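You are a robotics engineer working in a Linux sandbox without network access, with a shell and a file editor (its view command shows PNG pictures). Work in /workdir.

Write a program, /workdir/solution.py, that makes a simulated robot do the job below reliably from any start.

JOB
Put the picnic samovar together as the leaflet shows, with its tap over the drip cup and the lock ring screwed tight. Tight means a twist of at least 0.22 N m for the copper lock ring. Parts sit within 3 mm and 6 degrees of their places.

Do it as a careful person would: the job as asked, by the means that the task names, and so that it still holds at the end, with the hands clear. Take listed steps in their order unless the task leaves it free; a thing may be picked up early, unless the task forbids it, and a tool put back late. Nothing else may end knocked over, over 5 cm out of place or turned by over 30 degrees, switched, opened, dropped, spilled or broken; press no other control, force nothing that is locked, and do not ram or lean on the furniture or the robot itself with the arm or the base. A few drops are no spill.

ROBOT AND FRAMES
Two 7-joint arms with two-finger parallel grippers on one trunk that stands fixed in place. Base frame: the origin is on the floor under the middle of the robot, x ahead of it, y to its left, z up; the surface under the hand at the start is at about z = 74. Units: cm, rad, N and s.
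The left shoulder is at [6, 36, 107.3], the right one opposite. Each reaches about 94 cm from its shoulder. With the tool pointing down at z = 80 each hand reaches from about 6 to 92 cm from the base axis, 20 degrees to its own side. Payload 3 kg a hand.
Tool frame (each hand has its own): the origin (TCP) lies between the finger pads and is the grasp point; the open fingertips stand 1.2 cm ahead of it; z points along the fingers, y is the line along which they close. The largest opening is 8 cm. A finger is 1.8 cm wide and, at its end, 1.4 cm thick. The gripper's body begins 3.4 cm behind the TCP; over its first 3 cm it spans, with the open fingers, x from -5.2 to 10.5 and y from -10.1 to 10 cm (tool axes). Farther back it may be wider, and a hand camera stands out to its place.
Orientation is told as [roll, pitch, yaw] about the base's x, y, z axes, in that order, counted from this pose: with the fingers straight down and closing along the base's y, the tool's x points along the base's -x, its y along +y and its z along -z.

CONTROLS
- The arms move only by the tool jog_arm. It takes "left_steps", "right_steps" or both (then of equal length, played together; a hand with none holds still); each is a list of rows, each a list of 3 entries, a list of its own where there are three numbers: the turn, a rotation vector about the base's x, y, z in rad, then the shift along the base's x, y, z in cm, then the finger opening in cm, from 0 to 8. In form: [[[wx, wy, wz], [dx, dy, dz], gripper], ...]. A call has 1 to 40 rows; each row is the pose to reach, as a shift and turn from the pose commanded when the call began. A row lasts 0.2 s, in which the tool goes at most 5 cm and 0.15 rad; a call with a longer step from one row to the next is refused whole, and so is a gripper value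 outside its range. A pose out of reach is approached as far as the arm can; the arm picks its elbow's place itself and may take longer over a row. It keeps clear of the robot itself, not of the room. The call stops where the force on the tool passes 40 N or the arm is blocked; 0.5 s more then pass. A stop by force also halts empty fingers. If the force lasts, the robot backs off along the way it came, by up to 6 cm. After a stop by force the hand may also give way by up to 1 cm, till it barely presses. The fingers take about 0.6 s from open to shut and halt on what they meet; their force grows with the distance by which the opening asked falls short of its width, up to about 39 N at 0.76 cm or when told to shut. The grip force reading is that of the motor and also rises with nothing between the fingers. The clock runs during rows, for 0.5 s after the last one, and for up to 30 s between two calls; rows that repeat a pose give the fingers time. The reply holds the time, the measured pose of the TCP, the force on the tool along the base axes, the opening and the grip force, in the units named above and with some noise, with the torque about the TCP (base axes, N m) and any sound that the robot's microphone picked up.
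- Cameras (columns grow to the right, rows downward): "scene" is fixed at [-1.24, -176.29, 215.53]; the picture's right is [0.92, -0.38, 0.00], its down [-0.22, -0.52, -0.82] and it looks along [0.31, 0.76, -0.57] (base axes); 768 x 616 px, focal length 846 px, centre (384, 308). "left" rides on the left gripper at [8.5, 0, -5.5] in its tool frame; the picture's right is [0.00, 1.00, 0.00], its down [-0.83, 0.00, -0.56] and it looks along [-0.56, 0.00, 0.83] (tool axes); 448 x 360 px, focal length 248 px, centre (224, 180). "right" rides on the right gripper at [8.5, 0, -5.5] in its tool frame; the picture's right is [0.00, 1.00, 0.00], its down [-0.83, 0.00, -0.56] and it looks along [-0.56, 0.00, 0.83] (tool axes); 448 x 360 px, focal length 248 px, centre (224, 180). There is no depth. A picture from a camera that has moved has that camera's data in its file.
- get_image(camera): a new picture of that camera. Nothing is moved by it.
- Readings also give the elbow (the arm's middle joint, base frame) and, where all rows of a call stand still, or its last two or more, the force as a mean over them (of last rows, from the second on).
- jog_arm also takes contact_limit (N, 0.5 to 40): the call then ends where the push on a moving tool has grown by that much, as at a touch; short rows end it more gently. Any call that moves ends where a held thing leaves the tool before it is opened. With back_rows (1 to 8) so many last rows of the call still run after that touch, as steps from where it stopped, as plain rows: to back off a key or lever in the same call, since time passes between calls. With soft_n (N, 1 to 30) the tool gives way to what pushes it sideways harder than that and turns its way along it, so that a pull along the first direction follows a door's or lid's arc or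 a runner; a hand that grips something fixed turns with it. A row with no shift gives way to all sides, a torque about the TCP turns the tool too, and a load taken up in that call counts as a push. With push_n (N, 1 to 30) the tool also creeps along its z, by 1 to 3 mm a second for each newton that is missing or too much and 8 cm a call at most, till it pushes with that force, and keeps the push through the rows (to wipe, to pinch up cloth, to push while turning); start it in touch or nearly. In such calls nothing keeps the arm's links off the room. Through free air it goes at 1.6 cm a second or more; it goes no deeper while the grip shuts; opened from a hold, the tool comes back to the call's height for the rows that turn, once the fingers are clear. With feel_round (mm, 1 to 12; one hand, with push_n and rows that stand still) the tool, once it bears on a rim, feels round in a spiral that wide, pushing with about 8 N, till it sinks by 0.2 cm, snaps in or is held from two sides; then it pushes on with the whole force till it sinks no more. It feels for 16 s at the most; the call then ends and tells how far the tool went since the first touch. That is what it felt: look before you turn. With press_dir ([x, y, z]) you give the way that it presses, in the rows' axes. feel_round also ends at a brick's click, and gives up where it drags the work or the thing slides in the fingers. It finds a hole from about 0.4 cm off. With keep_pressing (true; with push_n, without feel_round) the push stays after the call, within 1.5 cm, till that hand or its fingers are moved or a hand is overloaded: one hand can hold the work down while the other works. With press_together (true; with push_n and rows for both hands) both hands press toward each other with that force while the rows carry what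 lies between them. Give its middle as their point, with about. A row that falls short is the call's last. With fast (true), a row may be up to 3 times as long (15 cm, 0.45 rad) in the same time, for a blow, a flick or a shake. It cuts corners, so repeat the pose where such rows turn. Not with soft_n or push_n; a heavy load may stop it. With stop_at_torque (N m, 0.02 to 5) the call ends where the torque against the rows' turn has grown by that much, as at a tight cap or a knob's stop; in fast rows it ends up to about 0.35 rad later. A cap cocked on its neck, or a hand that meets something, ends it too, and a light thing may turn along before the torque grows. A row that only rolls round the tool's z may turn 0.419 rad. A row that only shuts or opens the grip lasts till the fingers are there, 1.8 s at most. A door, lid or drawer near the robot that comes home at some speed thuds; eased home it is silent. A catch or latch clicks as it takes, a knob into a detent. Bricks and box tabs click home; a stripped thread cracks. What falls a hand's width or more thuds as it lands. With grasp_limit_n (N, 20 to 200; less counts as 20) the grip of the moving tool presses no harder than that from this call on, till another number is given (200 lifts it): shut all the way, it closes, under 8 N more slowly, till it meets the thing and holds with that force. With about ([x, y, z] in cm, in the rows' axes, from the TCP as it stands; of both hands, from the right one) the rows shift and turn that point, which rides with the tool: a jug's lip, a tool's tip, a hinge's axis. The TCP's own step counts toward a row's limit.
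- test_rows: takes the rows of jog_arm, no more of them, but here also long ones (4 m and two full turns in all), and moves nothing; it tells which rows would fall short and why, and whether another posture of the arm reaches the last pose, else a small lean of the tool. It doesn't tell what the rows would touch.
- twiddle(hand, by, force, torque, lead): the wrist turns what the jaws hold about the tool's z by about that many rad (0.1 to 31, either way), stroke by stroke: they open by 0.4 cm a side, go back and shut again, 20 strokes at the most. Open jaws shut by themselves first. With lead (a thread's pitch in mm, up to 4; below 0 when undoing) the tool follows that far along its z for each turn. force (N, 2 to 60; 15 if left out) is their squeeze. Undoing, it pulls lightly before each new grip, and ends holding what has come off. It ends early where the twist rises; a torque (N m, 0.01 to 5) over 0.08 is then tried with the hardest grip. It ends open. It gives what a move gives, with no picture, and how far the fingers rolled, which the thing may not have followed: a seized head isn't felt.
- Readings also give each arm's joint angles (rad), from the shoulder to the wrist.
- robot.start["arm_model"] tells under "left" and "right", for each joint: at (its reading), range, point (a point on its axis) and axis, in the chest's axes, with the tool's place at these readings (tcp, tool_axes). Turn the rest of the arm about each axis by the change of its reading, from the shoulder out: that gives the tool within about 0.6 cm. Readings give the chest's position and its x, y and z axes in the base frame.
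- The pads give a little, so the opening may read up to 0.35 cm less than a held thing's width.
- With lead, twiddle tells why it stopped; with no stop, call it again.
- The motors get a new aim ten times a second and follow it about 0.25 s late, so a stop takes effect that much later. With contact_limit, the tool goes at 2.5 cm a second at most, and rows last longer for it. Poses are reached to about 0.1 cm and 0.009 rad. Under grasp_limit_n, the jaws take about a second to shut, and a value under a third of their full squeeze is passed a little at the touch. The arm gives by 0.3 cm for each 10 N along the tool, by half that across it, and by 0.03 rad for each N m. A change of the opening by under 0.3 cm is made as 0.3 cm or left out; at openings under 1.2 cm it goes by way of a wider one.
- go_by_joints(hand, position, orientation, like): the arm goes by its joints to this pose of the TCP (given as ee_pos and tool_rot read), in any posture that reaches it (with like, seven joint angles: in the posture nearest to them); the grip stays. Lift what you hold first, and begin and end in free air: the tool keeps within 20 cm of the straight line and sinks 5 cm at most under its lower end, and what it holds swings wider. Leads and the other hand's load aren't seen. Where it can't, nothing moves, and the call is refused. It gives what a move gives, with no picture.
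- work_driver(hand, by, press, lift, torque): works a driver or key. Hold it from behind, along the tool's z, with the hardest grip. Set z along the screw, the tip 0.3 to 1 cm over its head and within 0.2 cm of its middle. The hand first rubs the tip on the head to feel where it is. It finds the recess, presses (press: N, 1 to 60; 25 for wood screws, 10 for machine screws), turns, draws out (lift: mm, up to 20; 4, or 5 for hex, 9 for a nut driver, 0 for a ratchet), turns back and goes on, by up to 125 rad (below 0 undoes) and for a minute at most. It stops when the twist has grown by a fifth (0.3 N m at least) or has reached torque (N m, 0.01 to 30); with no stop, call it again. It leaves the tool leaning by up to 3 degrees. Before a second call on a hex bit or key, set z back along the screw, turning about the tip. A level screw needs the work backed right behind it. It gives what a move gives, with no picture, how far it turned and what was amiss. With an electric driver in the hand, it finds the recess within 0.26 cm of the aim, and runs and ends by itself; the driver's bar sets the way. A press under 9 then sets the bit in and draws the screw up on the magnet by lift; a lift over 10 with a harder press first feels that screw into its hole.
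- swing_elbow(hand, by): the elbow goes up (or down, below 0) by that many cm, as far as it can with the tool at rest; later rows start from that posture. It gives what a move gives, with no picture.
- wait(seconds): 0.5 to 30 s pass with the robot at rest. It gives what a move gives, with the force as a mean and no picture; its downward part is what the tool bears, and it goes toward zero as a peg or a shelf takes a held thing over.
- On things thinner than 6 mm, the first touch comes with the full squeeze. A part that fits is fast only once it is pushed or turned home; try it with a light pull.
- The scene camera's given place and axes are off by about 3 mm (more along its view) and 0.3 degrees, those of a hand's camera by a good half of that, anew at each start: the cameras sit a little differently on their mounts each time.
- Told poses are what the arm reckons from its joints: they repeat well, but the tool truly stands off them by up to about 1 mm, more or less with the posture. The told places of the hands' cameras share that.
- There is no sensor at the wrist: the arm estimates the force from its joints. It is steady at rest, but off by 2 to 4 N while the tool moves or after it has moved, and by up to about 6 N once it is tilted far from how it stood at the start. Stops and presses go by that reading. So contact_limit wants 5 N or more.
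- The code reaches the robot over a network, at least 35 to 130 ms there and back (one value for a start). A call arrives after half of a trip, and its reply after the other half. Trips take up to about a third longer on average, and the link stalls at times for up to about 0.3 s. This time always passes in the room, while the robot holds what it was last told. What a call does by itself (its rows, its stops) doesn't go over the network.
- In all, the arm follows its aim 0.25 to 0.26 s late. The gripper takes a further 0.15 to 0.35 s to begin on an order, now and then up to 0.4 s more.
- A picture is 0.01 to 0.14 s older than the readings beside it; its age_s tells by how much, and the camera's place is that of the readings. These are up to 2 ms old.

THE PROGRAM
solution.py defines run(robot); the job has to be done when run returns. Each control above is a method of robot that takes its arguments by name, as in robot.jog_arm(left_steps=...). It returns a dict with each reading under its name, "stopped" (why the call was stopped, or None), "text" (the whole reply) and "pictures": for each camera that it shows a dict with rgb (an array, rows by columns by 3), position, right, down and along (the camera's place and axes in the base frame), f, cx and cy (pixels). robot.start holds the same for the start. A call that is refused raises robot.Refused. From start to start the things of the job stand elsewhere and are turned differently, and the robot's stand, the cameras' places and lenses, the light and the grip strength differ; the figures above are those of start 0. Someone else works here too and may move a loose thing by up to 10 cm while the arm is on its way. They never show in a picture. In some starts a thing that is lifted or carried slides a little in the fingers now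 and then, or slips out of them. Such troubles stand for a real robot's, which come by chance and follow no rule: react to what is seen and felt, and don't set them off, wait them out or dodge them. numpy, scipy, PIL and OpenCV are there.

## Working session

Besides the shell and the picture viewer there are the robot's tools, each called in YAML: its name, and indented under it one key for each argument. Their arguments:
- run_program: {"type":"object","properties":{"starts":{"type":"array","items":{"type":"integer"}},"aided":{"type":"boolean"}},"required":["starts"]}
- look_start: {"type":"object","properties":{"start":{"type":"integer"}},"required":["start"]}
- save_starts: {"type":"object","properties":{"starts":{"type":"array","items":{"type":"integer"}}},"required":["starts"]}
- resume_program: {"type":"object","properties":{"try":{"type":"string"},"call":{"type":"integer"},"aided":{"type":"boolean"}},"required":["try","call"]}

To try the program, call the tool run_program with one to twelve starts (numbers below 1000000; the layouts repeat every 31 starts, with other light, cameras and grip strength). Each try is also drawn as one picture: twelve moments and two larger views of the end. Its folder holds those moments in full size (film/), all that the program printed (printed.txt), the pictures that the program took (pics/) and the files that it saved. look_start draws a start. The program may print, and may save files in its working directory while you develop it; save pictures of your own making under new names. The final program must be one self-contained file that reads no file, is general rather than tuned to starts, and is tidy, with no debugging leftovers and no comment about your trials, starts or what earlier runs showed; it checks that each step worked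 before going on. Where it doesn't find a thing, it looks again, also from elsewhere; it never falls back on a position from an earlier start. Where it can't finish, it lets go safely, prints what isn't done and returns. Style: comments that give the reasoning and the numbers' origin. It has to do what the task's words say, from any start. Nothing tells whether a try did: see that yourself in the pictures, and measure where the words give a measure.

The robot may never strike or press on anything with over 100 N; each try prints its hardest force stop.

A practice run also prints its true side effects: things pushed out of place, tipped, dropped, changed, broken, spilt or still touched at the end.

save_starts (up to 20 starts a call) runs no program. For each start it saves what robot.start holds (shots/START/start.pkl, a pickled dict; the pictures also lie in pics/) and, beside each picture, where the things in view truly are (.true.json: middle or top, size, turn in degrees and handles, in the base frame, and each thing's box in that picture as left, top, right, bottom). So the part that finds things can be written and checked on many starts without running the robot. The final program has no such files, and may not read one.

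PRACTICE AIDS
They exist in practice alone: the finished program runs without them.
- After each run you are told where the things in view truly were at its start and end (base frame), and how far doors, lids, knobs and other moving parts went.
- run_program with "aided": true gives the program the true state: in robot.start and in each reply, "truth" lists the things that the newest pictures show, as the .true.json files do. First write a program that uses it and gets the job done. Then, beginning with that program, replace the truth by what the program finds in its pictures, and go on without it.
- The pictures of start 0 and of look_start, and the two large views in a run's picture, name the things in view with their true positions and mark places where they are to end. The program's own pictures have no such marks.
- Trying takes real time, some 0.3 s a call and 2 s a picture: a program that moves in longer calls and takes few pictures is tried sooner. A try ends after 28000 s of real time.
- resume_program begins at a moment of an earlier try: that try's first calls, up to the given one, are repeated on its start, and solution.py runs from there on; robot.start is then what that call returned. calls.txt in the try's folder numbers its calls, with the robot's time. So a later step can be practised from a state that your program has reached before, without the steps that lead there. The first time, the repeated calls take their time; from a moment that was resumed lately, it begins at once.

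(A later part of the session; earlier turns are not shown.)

```bash
cd /workdir; cat src/c_parts.py
```

```text
# ---------------------------------------------------------------- the parts
# Sizes were measured in close pictures. Each part's origin is on its axis, at its underside;
# x points away from the tap, and y to the side of the pot's spout.

BRASS, COPPER, IRON, CHINA, WOOD, ENAMEL = range(6)

SHAPES = {
    "foot": Shape(
        Solid(mirrored([(6.06, 3.88), (5.76, 4.85), (5.24, 5.7), (4.42, 6.19), (3.44, 6.48), (-4.0, 6.46),
                        (-12.49, 4.48), (-13.41, 4.03), (-14.19, 3.13), (-14.47, 2.03)]), (0, 0.35), colour=BRASS),
        spun([(2.27, 0.35), (2.49, 0.35), (2.49, 0.75), (2.27, 0.75)], BRASS, x=-11.0),
        block((-4.05, -2.45), (-3.95, 3.95), (0.35, 2.3), BRASS),
        block((2.45, 4.05), (-3.95, 3.95), (0.35, 2.3), BRASS),
        block((-4.1, 4.1), (-4.0, 4.0), (2.3, 2.73), BRASS),
        spun([(0, 2.73), (3.39, 2.73), (3.39, 2.97), (2.34, 3.62), (3.1, 4.6), (3.2, 6.0), (2.74, 6.0), (2.76, 4.6),
              (0, 4.6)], BRASS)),
    "cup": Shape(
        spun([(0, 0), (1.95, 0), (2.03, 0.74), (2.77, 1.26), (2.85, 2.6), (2.58, 2.6), (2.51, 1.31), (1.79, 0.59),
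              (0, 0.59)], BRASS)),
    "drawer": Shape(
        Solid(mirrored([(0, 2.12), (1.73, 2.12), (1.73, 1.9), (0.25, 1.9)]), (0, 6.55),
              frame(axes=np.roll(np.eye(3), 2, 0)), IRON),
        *(block((-1.9, 1.9), y, (0.25, 1.73), IRON) for y in ((0, 0.22), (6.33, 6.55))),
        block((-2.67, 2.67), (-0.26, 0), (0, 1.95), BRASS), block((-0.58, 0.58), (-2.78, -0.26), (0.14, 1.9), WOOD)),
    "grate": Shape(
        spun([(0, 0), (2.6, 0), (2.6, 0.5), (0.56, 0.5), (0.56, 2.65), (0.42, 2.8), (0, 2.8)], IRON)),
    "tank": Shape(
        spun([(0, 0), (2.58, 0), (2.62, 0.7), (4.73, 2.56), (5.31, 3.56), (5.43, 7.05), (5.61, 9.63), (5.05, 11.2),
              (4.61, 11.2), (4.61, 4.0), (1.9, 3.0), (1.9, 15.8), (1.55, 15.8), (1.55, 3.0), (0, 3.0)], BRASS),
        spun([(0, 2.2), (0.98, 2.2), (0.98, 4.6), (0.65, 4.6), (0.58, 2.6), (0, 2.6)], BRASS, x=-8.51),
        *tube([(-5.0, 0, 3.39), (-7.6, 0, 3.39)], 0.5, BRASS),
        *tube([(-9.4, 0, 3.39), (-10.5, 0, 3.39), (-11.0, 0, 2.9), (-11.0, 0, 1.55)], 0.36, BRASS),
        *(rod for y in (-1, 1) for rod in tube([(-2.37, 7.8 * y, 9.62), (2.37, 7.8 * y, 9.62)], 0.63, WOOD)),
        *(rod for y in (-1, 1) for x in (-2.0, 2.0)
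          for rod in tube([(x, 5.2 * y, 7.9), (x, 6.9 * y, 8.1), (x, 7.7 * y, 9.3)], 0.25, BRASS))),
    "key": Shape(
        spun([(0, 0), (0.5, 0), (0.5, 2.0), (0.74, 2.07), (0.41, 2.61), (0, 2.61)], BRASS),
        slab([(0.5, 2.55), (1.28, 3.61), (1.1, 4.57), (0, 5.18), (-1.1, 4.57), (-1.28, 3.61), (-0.5, 2.55)],
             (-0.24, 0.24), BRASS)),
    "lid": Shape(
        spun([(1.95, 0), (4.5, 0), (4.5, 0.5), (5.2, 0.5), (5.2, 0.77), (2.5, 1.48), (2.5, 2.6), (1.95, 2.6)], BRASS)),
    "ring": Shape(
        spun([(1.94, 0), (2.77, 0), (2.77, 1.2), (1.94, 1.2)], COPPER)),
    "crown": Shape(
        spun([(2.0, 0), (2.33, 0), (2.29, 1.74), (2.88, 2.21), (2.9, 3.1), (2.43, 3.1), (2.2, 2.2), (1.73, 2.2),
              (1.75, 1.37), (2.0, 1.37)], BRASS)),
    "pot": Shape(
        spun([(0, 0), (2.08, 0), (2.13, 1.02), (3.37, 1.93), (3.69, 3.01), (3.47, 3.99), (2.22, 5.1), (2.2, 5.87),
              (1.82, 5.87), (1.82, 2.0), (0, 2.0)], CHINA),
        *tube([(0, 3.5, 2.63), (0, 4.95, 3.1), (0, 5.5, 4.7), (0, 6.25, 5.55)], 0.41, CHINA),
        *tube([(0, -3.1, 4.43), (0, -4.8, 4.82), (0, -5.68, 4.17), (0, -5.35, 2.75), (0, -3.5, 2.1)], 0.34, CHINA)),
    "cover": Shape(
        spun([(0, 0), (1.66, 0), (1.7, 0.6), (2.2, 0.6), (2.25, 0.89), (0.55, 1.5), (0, 1.5)], CHINA),
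        spun([(0, 1.5), (0.5, 1.5), (0.67, 1.75), (0.68, 2.68), (0.4, 3.0), (0, 3.0)], BRASS)),
}
FOOT_BODY = Shape(*SHAPES["foot"].solids[2:])  # without the plate, on which a fallen part may lie
STAND = Shape(spun([(0.6, 0), (1.2, 0), (1.2, 1.2), (0.6, 1.2)], WOOD))  # holds the key upright on its tray
KEY_IN_STAND = Shape(*SHAPES["key"].solids, *STAND.solids)
TRAY_HALF = np.array([15.5, 13.5])
TRAY = Shape(
    block((-15.2, 15.2), (-13.2, 13.2), (0, 0.6), ENAMEL),
    *(block(sorted((14.9 * x, 15.5 * x)), (-13.5, 13.5), (0, 1.4), ENAMEL) for x in (-1, 1)),
    *(block((-15.5, 15.5), sorted((12.9 * y, 13.5 * y)), (0, 1.4), ENAMEL) for y in (-1, 1)))

# on, seat: the part that it goes on, and where in that part's frame. entry: from where, counted from
# the seat, it slides in. hold: the grasp point. opening, width: of the fingers, round it and on it.
# closing: the tool's yaws against the part that suit its faces. alike: the turns that change nothing.
# cants: tips of the closing line. The key's bow has seven sides and rolls between level pads; tipped
# by the slope of a side, one pad lies on that side and the other on the corner opposite.
Part = collections.namedtuple("Part", "on seat entry hold opening width closing alike cants", defaults=[(0,)])
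ANY, HALF, ONE = np.arange(24) * np.pi / 12, np.array([0, np.pi]), np.zeros(1)
# The foot's weight lies toward the cup's end, and would tip it round pads that close across it.
LENGTHWISE = ANY[np.abs(np.sin(ANY)) > 0.8]
PARTS = {  # in the leaflet's order
    "foot": Part(None, None, UP * 0.3, (0, 0, 5.8), 8.0, 6.36, LENGTHWISE, ONE),
    "cup": Part("foot", (-10.98, 0, 0.4), UP * 0.35, (0, 0, 2.3), 7.6, 5.6, ANY, ANY),
    "drawer": Part("foot", (0, -4.05, 0.4), np.array([0, -7.2, 0]), (0, -1.75, 1.4), 3.5, 1.2, ONE + np.pi / 2, ONE),
    "grate": Part("foot", (0, 0, 4.6), UP * 1.4, (0, 0, 2.85), 2.3, 1.12, ANY, ANY),
    "tank": Part("foot", (0, 0, 5.2), UP * 0.8, (0, 0, 14.3), 6.5, 3.8, ANY, ONE),
    "key": Part("tank", (-8.51, 0, 2.6), UP * 2.0, (0, 0, 3.75), 4.5, 2.46, HALF, HALF, (-0.18, 0.18)),
    "lid": Part("tank", (0, 0, 10.7), UP * 5.1, (0, 0, 2.85), 7.5, 4.93, ANY, ANY),
    "ring": Part("tank", (0, 0, 13.9), UP * 1.9, (0, 0, 1.35), 7.5, 5.57, ANY, ANY),
    "crown": Part("tank", (0, 0, 14.5), UP * 1.3, (0, 0, 2.6), 7.6, 5.74, ANY, ANY),
    "pot": Part("crown", (0, 0, 2.2), UP * 0.9, (0, 0, 6.4), 6.4, 4.45, ANY, ONE),
    "cover": Part("pot", (0, 0, 5.2), UP * 0.6, (0, 0, 2.9), 3.5, 1.29, ANY, ANY),
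}
# Where a part that has fallen over can be pinched: the point, the width there, and the yaw of the closing
# line against the part, which also turns the point; None where any yaw will do.
WAISTS = {
    "cup": [((0, 0, 2.0), 5.62, None)],
    "drawer": [((-1.6, 0, 1.0), 1.18, np.pi / 2), ((1.5, 0, 0.9), 4.24, np.pi / 2), ((5.3, 0, 0.9), 4.24, np.pi / 2)],
    "grate": [((0, 0, 2.0), 1.12, None), ((0, 0, 0.25), 5.2, None)],
    "tank": [((0, 0, 14.5), 3.8, None)],
    "key": [((0, 0, 3.9), 2.46, 0)],
    "lid": [((0, 0, 2.1), 4.95, None), ((0, 3.57, 0.6), 3.25, None), ((0, -3.57, 0.6), 3.25, None)],
    "ring": [((0, 0, 0.6), 5.55, None)],
    "crown": [((0, 0, 2.6), 5.76, None)],
    "pot": [((0, 0, 5.6), 4.43, None), ((0, 0, 3.1), 7.36, None)],
    "cover": [((0, 0, 2.2), 1.32, None), ((0, 0, 0.75), 4.45, None)],
}
LOOKALIKES = ("cup", "ring", "crown")  # all round, 5.6 to 5.8 cm wide and of a warm colour
RING_TRAVEL = 0.6  # from where its thread begins till it bears on the lid
RING_PITCH = 0.2   # a turn, right-handed
HANDLE, HANDLE_LENGTH = (0, 7.8, 9.62), 5.66  # the middle of the tank's left handle; its length between the pads

# The hand in the tool's frame, from the task's figures and from the other hand's pictures.
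FINGER = Shape(slab([(0, 1.2), (1.4, 1.2), (1.4, -0.35), (2.6, -2.1), (2.6, -3.4), (1.3, -3.4), (1.6, -2.1),
                     (0.75, -0.6), (0, -0.6)], (-0.9, 0.9)))
PAD_EDGES = np.array([[(0.75, 0.3, 1.04), (0.75, 0.78, 1.04)], [(0.75, 1.025, 0.94), (0.75, 1.025, -0.52)],
                      [(0.65, 0.775, -0.62), (-0.65, 0.775, -0.62)], [(-0.75, 0.25, -0.62), (-0.75, 0.68, -0.62)]])
PALM = Shape(
    block((-2.1, 2.1), (-10.3, 10.3), (-11.0, -3.4)), block((-5.2, -2.1), (-1.4, 1.4), (-8.0, -4.5)),
    block((7.9, 10.6), (-1.3, 1.3), (-8.1, -5.1)), block((2.1, 7.9), (-1.0, 1.0), (-10.0, -7.0)),
    spun([(0, -27.0), (6.0, -27.0), (4.4, -10.5), (0, -10.5)], None))


def fingers(tool, opening):
    """Both fingers, as (shape, pose)."""
    return [(FINGER, tool @ upright(0, 0, 0, half) @ frame((0, opening / 2, 0))) for half in (0, np.pi)]
```

```bash
cd /workdir; cat src/d_sight.py
```

```text
# ---------------------------------------------------------------- sight

CHANCE = 0.25  # the support that a wrong outline finds in clutter
TABLE_X, TABLE_Y = (48, 98), (-66, 66)  # as far as the hands can fetch a thing from


class View:
    """A picture of a hand's camera, made ready for matching outlines in it."""
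    CONTRAST = 8.0  # grey levels a pixel at which an edge counts half; grain stays under 3

    def __init__(self, picture, tool, opening, mount=np.zeros(3)):
        axes = Rotation.from_matrix(np.c_[picture["right"], picture["down"], picture["along"]]).as_matrix()
        self.pose = frame(picture["position"] + tool[:3, :3] @ mount, axes)
        self.eye, self.tool, self.f = self.pose[:3, 3], tool, picture["f"]
        self.centre = np.array([picture["cx"], picture["cy"]]) - 0.5  # pixel indices name a pixel's middle
        self.fingers, self.opening = fingers(tool, opening), opening
        self.rgb = cv2.GaussianBlur(np.asarray(picture["rgb"], np.float32), (0, 0), 0.7)
        self.size = np.array(self.rgb.shape[1::-1])
        self.gx, self.gy = (cv2.Sobel(self.rgb, cv2.CV_32F, *order) / 8 for order in ((1, 0), (0, 1)))
        self.fields = {}

    def project(self, points):
        """Pixels of the points, and whether they lie in the picture."""
        local = (points - self.eye) @ self.pose[:3, :3]
        pixels = local[..., :2] / np.maximum(local[..., 2:], 1e-3) * self.f + self.centre
        return pixels, (local[..., 2] > 3) & (pixels > 3).all(-1) & (pixels < self.size - 4).all(-1)

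    def across(self, points, ways):
        """For edge points: their normals in the picture, how far they move along these for a cm
        along each base axis, and how little their edge is foreshortened."""
        local, ways = (points - self.eye) @ self.pose[:3, :3], ways @ self.pose[:3, :3]
        ray = local[:, :2] / local[:, 2:]
        along = ways[:, :2] - ray * ways[:, 2:]
        normals = unit(along)[:, ::-1] * [1, -1]
        slopes = self.f * np.c_[normals, -(normals * ray).sum(1)] / local[:, 2:]
        return normals, slopes @ self.pose[:3, :3].T, np.minimum(np.linalg.norm(along, axis=1), 1)

    def sample(self, image, pixels):
        index = np.clip(np.rint(pixels), 0, self.size - 1).astype(int)
        return image[index[..., 1], index[..., 0]]

    def field(self, blur):
        """The picture's edges as complex numbers of twice their normal's angle, spread by blur pixels.

        An outline that lies on its edges scores 1 in it, and clutter cancels out."""
        if 0 not in self.fields:
            gx, gy = self.gx, self.gy
            twice = (gx * gx - gy * gy).sum(2) + 2j * (gx * gy).sum(2)
            strength, angle = np.abs(twice), np.angle(twice) / 2
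            u, v = np.meshgrid(*(np.arange(n, dtype=np.float32) for n in self.size))
            beside = [cv2.remap(strength, u + side * np.cos(angle), v + side * np.sin(angle), cv2.INTER_LINEAR)
                      for side in (-1, 1)]
            self.fields[0] = (strength >= np.maximum(*beside)) * twice / (strength + self.CONTRAST ** 2)
        if blur not in self.fields:
            wide = 2.5 * blur * gaussian_filter(self.fields[0], blur)  # 2.5 = sqrt(2 pi) restores a line's height
            self.fields[blur] = wide / np.maximum(np.abs(wide), 1)
        return self.fields[blur]

    def nearest_edges(self, pixels, normals, reach):
        """How many pixels along each normal the likeliest edge lies, and how clear it is (0 to 1)."""
        steps = np.arange(-reach - 0.5, reach + 0.75, 0.5)
        line = np.float32(pixels[:, None] + steps[:, None] * normals[:, None])
        gx, gy = (cv2.remap(g, line[..., 0], line[..., 1], cv2.INTER_CUBIC) for g in (self.gx, self.gy))
        nx, ny = normals[:, None, :1], normals[:, None, 1:]
        over, along = np.linalg.norm(gx * nx + gy * ny, axis=2), np.linalg.norm(gy * nx - gx * ny, axis=2)
        middle = over[:, 1:-1]
        peak = (middle >= over[:, :-2]) & (middle > over[:, 2:]) & (middle > 2 * along[:, 1:-1])
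        merit = peak * np.sqrt(middle) * np.exp(-(steps[1:-1] / reach) ** 2)
        best = merit.argmax(1) + 1
        before, top, after = (over[np.arange(len(best)), best + k] for k in (-1, 0, 1))
        offsets = steps[best] + 0.25 * (before - after) / np.minimum(before - 2 * top + after, -1e-6)
        found = merit.max(1) > 0
        return np.where(found, offsets, 0), found * top ** 2 / (top ** 2 + self.CONTRAST ** 2)

    def unhidden(self, points, others):
        """Which points are in the picture and behind neither a finger nor one of the other things."""
        seen = self.project(points)[1]
        for shape, pose in [*self.fingers, *others]:
            if seen.any():
                back = inverse(pose)
                seen[seen] = ~shape.hides(carry(back, points[seen]), carry(back, self.eye))
        return seen

    def colours(self):
        """For each material, how much each pixel looks like it (0 to 1)."""
        # The fingers are grey, so they show the light's and the camera's colour cast.
        spots = [(0.9, side * (self.opening / 2 + 1.1 + 0.7 * max(0, -0.4 - z)), z)
                 for side in (-1, 1) for z in np.linspace(-1.5, 1, 12)]
        grey = np.median(np.log(self.sample(self.rgb, self.project(carry(self.tool, spots))[0]) + 8), 0)
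        r, g, b = np.moveaxis(np.log(self.rgb + 8) - grey + grey.mean(), 2, 0)
        light = np.maximum(np.maximum(r, g), b) - np.percentile(g, 75)

        def rise(value, low, high):
            return np.clip((value - low) / (high - low), 0, 1)

        dark = rise(light, -1.2, -1.6)
        warm, red = rise(r - b, 0.45, 0.75), rise(r - g, 0.38, 0.55)
        return np.stack([
            np.maximum(warm * (1 - 0.6 * red), 0.5 * dark), warm * red,
            dark * rise(np.abs(r - b), 0.6, 0.3), np.maximum(rise(b - g, 0.15, 0.4), 0.3 * dark),
            rise(r - b, 0.3, 0.5) * rise(r - g, 0.1, 0.25), rise(b - r, -0.1, 0.03) * (1 - dark)])


Sighting = collections.namedtuple("Sighting", "pose support share length")
SCATTER = np.random.default_rng(0).normal(size=(2500, 6)) * np.linspace(0, 1.6, 2500)[:, None] ** 0.5


def weight(seen):
    """How many more edge points speak for a sighting than would by chance."""
    return (seen.support - CHANCE) * seen.length


def doubled(normals):
    return (normals[:, 0] - 1j * normals[:, 1]) ** 2


def outline_in(view, shape, pose, others):
    """The edge points that the view should show, their directions, and the share that is in sight."""
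    points, ways, _ = shape.edges(carry(inverse(pose), view.eye))
    seen = view.unhidden(carry(pose, points), others)
    return points[seen], ways[seen], seen.mean()


def fit(views, shape, expected, spread, others=(), about=None):
    """The pose near the expected one in which the shape's edges lie on the pictures' edges.

    spread: how far it may be off (1 sigma) along and round the axes of the frame `about`, which is
    the base's at the shape's middle if left out. support: the part of the outline that met an edge.
    """
    about = frame(carry(expected, shape.middle)) if about is None else about
    spread, back = np.asarray(spread, float), inverse(about) @ expected

    def moved(change):
        return about @ frame(change[:3], turn(change[3:])) @ back

    def outlines(pose):
        found = [(view, *outline_in(view, shape, pose, others)) for view in views]
        return [entry for entry in found if len(entry[1]) >= 10]

    def settle(change, seen, reaches):
        for reach in reaches:
            pose = moved(change)
            normal, right, met, whole = np.diag(spread ** -2), -change / spread ** 2, 0, 0
            for view, points, ways, _ in seen:
                at = carry(pose, points)
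                normals, slopes, length = view.across(at, ways @ pose[:3, :3].T)
                offsets, clear = view.nearest_edges(view.project(at)[0], normals, reach)
                weights = length * clear / (1 + (offsets / (0.3 * reach)) ** 2)
                jacobian = np.c_[slopes @ about[:3, :3],
                                 np.cross(at - carry(about, change[:3]), slopes) @ about[:3, :3]]
                normal, right = normal + (jacobian.T * weights) @ jacobian, right + jacobian.T @ (weights * offsets)
                # Edges are found to about 0.6 pixels, and the shapes are true to about 0.03 cm.
                near = np.abs(offsets) < 0.6 + 0.03 * np.linalg.norm(slopes, axis=1)
                met, whole = met + (length * near * np.minimum(2 * clear, 1)).sum(), whole + length.sum()
            change = change + np.linalg.solve(normal, right)
        return met / whole, change

    seen = outlines(expected)
    if not seen:
        return Sighting(expected, 0.0, 0.0, 0)
    # Rims show two or three edges side by side, so scattered poses are rated first, to start on the right one.
    changes, rating = SCATTER * spread, -0.004 * (SCATTER ** 2).sum(1)
    turns = turn(changes[:, 3:]).transpose(0, 2, 1)
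    for view, points, ways, _ in seen:
        some = thinned(len(points), 200)
        normals = view.across(carry(expected, points[some]), ways[some] @ expected[:3, :3].T)[0]
        pixels = view.project(carry(about, carry(back, points[some]) @ turns + changes[:, None, :3]))[0]
        rating = rating + (view.sample(view.field(2), pixels) * doubled(normals)).real.mean(1) / len(seen)
    _, change = max((settle(changes[k], seen, (3, 2)) for k in np.argsort(-rating)[:4]), key=lambda pair: pair[0])
    seen = outlines(moved(change)) or seen
    support, change = settle(change, seen, (3, 2, 2, 2))
    return Sighting(moved(change), support, max(entry[3] for entry in seen), sum(len(entry[1]) for entry in seen))


def mount_error(view):
    """How far the camera truly sits from its told place (tool axes), by where it shows the dark pads."""
    ends = np.array([(PAD_EDGES + [0, view.opening / 2, 0]) * [1, side, 1] for side in (-1, 1)]).reshape(-1, 2, 3)
    points = carry(view.tool, np.linspace(ends[:, 0], ends[:, 1], 10).reshape(-1, 3))
    ways = np.tile(unit(ends[:, 1] - ends[:, 0]), (10, 1)) @ view.tool[:3, :3].T
    normals, slopes, _ = view.across(points, ways)
    shifts = 0.2 * SCATTER[:, :3]  # the task gives a good half of 3 mm
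    pixels = view.project(points + shifts[:, None])[0]
    shift = shifts[(view.sample(view.field(1), pixels) * doubled(normals)).real.mean(1).argmax()]
    for reach in (3, 2, 2):
        offsets, clear = view.nearest_edges(view.project(points + shift)[0], normals, reach)
        weights = clear / (1 + (offsets / 0.8) ** 2)
        shift = shift + np.linalg.solve((slopes.T * weights) @ slopes + np.eye(3), slopes.T @ (weights * offsets))
    return -shift @ view.tool[:3, :3]


def tint(view, shape, axes, places, free):
    """How well the colours suit the shape at each of the places; free masks what is known to be other things."""
    points, _, materials = shape.skin()
    some = thinned(len(points), 48)
    pixels, inside = view.project(places[:, None] + points[some] @ axes.T)
    u, v = np.moveaxis(np.clip(np.rint(pixels), 0, view.size - 1).astype(int), -1, 0)
    return np.where(inside & free[v, u], view.colours[materials[some], v, u], 0.2).mean(1)


def painted(view, things):
    """The pixels that the things cover, each solid taken as convex."""
    mask = np.zeros(view.size[::-1], np.uint8)
    for shape, pose in things:
        for solid in shape.solids * (shape is not TRAY):
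            pixels, inside = view.project(carry(pose, solid.skin(0.7)[0]))
            if inside.any():
                cv2.fillConvexPoly(mask, cv2.convexHull(np.int32(np.clip(pixels + 0.5, -2000, 2000))), 1)
    return mask


def free_pixels(view, others):
    """The pixels that neither the fingers nor the other things account for."""
    return cv2.dilate(painted(view, [*view.fingers, *others]), np.ones((5, 5), np.uint8)) == 0


def coloured_pixels(view, shape, pose, free):
    """How many of the pixels that the shape would cover have its colours, less a toll for each."""
    covered = (painted(view, [(shape, pose)]) > 0) & free
    return (view.colours[np.unique(shape.skin()[2])].max(0)[covered] - 0.3).sum()


def rate(view, shape, axes, places, step, free):
    """How much of the shape's outline lies on edges at each of the places, give or take half a step."""
    rating, sides = np.zeros(len(places)), shape.side_of((view.eye - places) @ axes)
    for side in np.unique(sides, axis=0):
        group = (sides == side).all(1)
        points, ways = (column @ axes.T for column in shape.outline_from(tuple(side)))
        normals, slopes, _ = view.across(points + places[group].mean(0), ways)
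        blur = int(np.clip(round(0.6 * step * np.linalg.norm(slopes, axis=1).mean()), 1, 6))
        pixels, inside = view.project(places[group, None] + points)
        match = (view.sample(view.field(blur), pixels) * doubled(normals)).real - 0.1
        rating[group] = (match * (inside & view.sample(free, pixels))).sum(1)
    return rating


def table_grid(step, level):
    grid = np.stack(np.meshgrid(np.arange(*TABLE_X, step), np.arange(*TABLE_Y, step), [0.0]), -1).reshape(-1, 3)
    grid[:, 2] = level(grid)
    return grid


def search(view, shape, rests, level, others):
    """Looks for the shape all over the table; gives the merit (0 to 1) and pose of the likeliest place.

    rests: poses in which it may lie on a plane at z = 0. level: the height of the ground at places.
    Colour picks out places cheaply, the outline rates them, and a fit settles the best of them.
    """
    step, free = max(0.4, 0.07 * shape.radius), free_pixels(view, others)
    grid = table_grid(step, level)
    grid = grid[view.project(grid)[1] & (np.linalg.norm(grid - view.eye, axis=1) < 60)]
    wanted = view.colours[np.unique(shape.skin()[2])].max(0) * free
    near = cv2.dilate(np.uint8(cv2.blur(np.float32(wanted), (3, 3)) > 0.4), np.ones((15, 15), np.uint8))
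    tinted = []
    for rest in rests:
        places = grid + rest[:3, 3] - carry(rest, shape.middle) * [1, 1, 0]
        places = places[view.sample(near, view.project(places + rest[:3, :3] @ shape.middle)[0]) > 0]
        tinted.append((rest[:3, :3], places, tint(view, shape, rest[:3, :3], places, free)))
    least = max([0.25, *np.sort(np.concatenate([colour for _, _, colour in tinted]))[-30000:][:1]])
    rated = []
    for axes, places, colour in tinted:
        places, colour = places[colour >= least], colour[colour >= least]
        rated += zip(rate(view, shape, axes, places, step, free) * np.sqrt(colour), places, itertools.repeat(axes))

    tried = []
    for _, place, axes in sorted(rated, key=lambda entry: -entry[0])[:400]:
        if len(tried) < 6 and not any(apart(shape, frame(place, axes), other) < 3 * step for other in tried):
            tried.append(frame(place, axes))
    if not tried:
        return 0.0, None

    def merit_of(seen):
        colour = tint(view, shape, seen.pose[:3, :3], seen.pose[None, :3, 3], free)[0]
        return seen.support * min(1, 0.55 + colour) * min(1, 0.4 + seen.share)

    best = max((fit([view], shape, pose, resting(shape, pose, step), others) for pose in tried),
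               key=lambda seen: (merit_of(seen) - CHANCE) * seen.length)
    best = righted(view, shape, best, others)
    return merit_of(best), best.pose


def righted(view, shape, seen, others):
    """The sighting, or a better one at another heading.

    A round body fits at any heading; only its tap, spout or handles tell the true one. These are
    thin, so their colour is counted too: a cm2 of it like the 15 edge points round it.
    """
    if shape.round:
        return seen
    place, free = seen.pose[:3, 3], free_pixels(view, others)
    turned = [turn(UP * angle) @ seen.pose[:3, :3] for angle in np.arange(0.2, 6.1, 0.05)]
    likeliest = max(turned, key=lambda axes: rate(view, shape, axes, place[None], 0.4, free)[0])
    rivals = [fit([view], shape, frame(place, axes), resting(shape, seen.pose, 0.4), others)
              for axes in (likeliest, turn(UP * np.pi) @ seen.pose[:3, :3])]
    worth = 15 * (np.linalg.norm(place - view.eye) / view.f) ** 2
    return max([seen, *(rival for rival in rivals if rival.support > 0.75 * seen.support)],
               key=lambda one: weight(one) + worth * coloured_pixels(view, shape, one.pose, free))


def stray_places(views, shape, level, others):
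    """Places, the likeliest first, where the views show the shape's colours and no known thing."""
    grid = table_grid(1.0, level) + UP * 0.35 * shape.radius
    colour, count = np.zeros((2, len(grid)))
    for view in views:
        free = free_pixels(view, others)
        stray = view.colours[np.unique(shape.skin()[2])].max(0) * free
        pixels, inside = view.project(grid)
        seen = inside & view.sample(free, pixels) & (np.linalg.norm(grid - view.eye, axis=1) < 70)
        # Blurred over a third of the shape's radius, which is 6 pixels a cm from a lookout.
        colour = colour + seen * np.sqrt(view.sample(gaussian_filter(stray, 2 * shape.radius), pixels))
        count = count + seen
    rating, places = colour / (count + 0.5), []
    for k in np.argsort(-rating)[:(rating > 0.2).sum()]:
        if all(np.linalg.norm(grid[k] - place) > 1.5 * shape.radius for place in places):
            places.append(grid[k])
    return places


def tumbled(views, shape, place, level, others):
    """A few poses in which the shape may lie near the place, turned in whatever way.

    Random poses each climb toward a better match of colour and edges, and the worse ones drop out round by round.
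    """
    random, frees = np.random.default_rng(0), [free_pixels(view, others) for view in views]
    skin, _, materials = (column[thinned(len(column), 64)] for column in shape.skin())

    def rate_all(axes, middles, blur):
        def placed(points):
            return (points - shape.middle) @ axes.transpose(0, 2, 1) + middles[:, None]

        body = placed(skin)
        rating = -0.3 * len(views) * np.maximum(level(middles) - 0.3 - body[..., 2].min(1), 0)  # sunk in the ground
        for view, free in zip(views, frees):
            pixels, inside = view.project(body)
            u, v = np.moveaxis(np.clip(np.rint(pixels), 0, view.size - 1).astype(int), -1, 0)
            rating += np.where(inside & free[v, u], view.colours[materials, v, u], 0.3).mean(1)
            eyes = ((view.eye - middles)[:, None] @ axes)[:, 0] + shape.middle
            sides, which = np.unique(shape.side_of(eyes), axis=0, return_inverse=True)
            points, ways = np.stack([shape.sketch_from(tuple(side)) for side in sides], 1)[:, which.ravel()]
            pixels, inside = view.project(placed(points))
            du, dv = np.moveaxis(unit(view.project(placed(points + 0.1 * ways))[0] - pixels), -1, 0)
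            match = (view.sample(view.field(blur), pixels) * (dv + 1j * du) ** 2).real
            rating += 1.5 * np.where(inside & view.sample(free, pixels), match, 0.1).mean(1)
        return rating

    count = 600 if shape.round else 3000  # which puts a start within about 0.2 rad of any pose
    axes = Rotation.from_quat(random.normal(size=(count, 4))).as_matrix()
    middles = place + 0.2 * shape.radius * random.normal(size=(count, 3))
    for stride, blur, tries, keep in ((0.15, 6, 12, count // 4), (0.07, 4, 24, count // 12), (0.03, 2, 48, count)):
        rating = rate_all(axes, middles, blur)
        for _ in range(tries):
            steps = stride * random.normal(size=(len(axes), 6)) * random.random((len(axes), 1))
            turned, moved = turn(2 * steps[:, 3:]) @ axes, middles + shape.radius * steps[:, :3]
            new = rate_all(turned, moved, blur)
            up = new > rating
            axes[up], middles[up], rating[up] = turned[up], moved[up], new[up]
        best = np.argsort(-rating)[:keep]
        axes, middles = axes[best], middles[best]
    poses = []
    for pose in (frame(middle - turned @ shape.middle, turned) for turned, middle in zip(axes, middles)):
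        if len(poses) < 8 and all(apart(shape, pose, other) > 0.3 * shape.radius for other in poses):
            poses.append(pose)
    return poses


def resting(shape, pose, slide):
    """The spread of a thing that may have slid that far (cm) on a level ground."""
    return [slide, slide, 0.1, 1e-4, 1e-4, 1e-4 if shape.round and pose[2, 2] ** 2 > 0.99 else slide / shape.radius]


def adrift(shape, slide):
    """The spread of a thing that may be off by that much in every way."""
    return [slide] * 3 + [slide / shape.radius] * 3


def apart(shape, one, two):
    """How far apart two poses put the shape: its middle's way plus its rim's."""
    angle = np.linalg.norm(one[:3, 2] - two[:3, 2] if shape.round else turn_vector(one[:3, :3] @ two[:3, :3].T))
    return np.linalg.norm(carry(one, shape.middle) - carry(two, shape.middle)) + angle * shape.radius


def headings(shape, span=2 * np.pi):
    """Upright poses at headings so close that the shape's rim moves by about a step of the search."""
    count = 1 if shape.round else int(span / max(0.4 / shape.radius, 0.09))
    return [upright(0, 0, 0, span * k / count) for k in range(count)]
```

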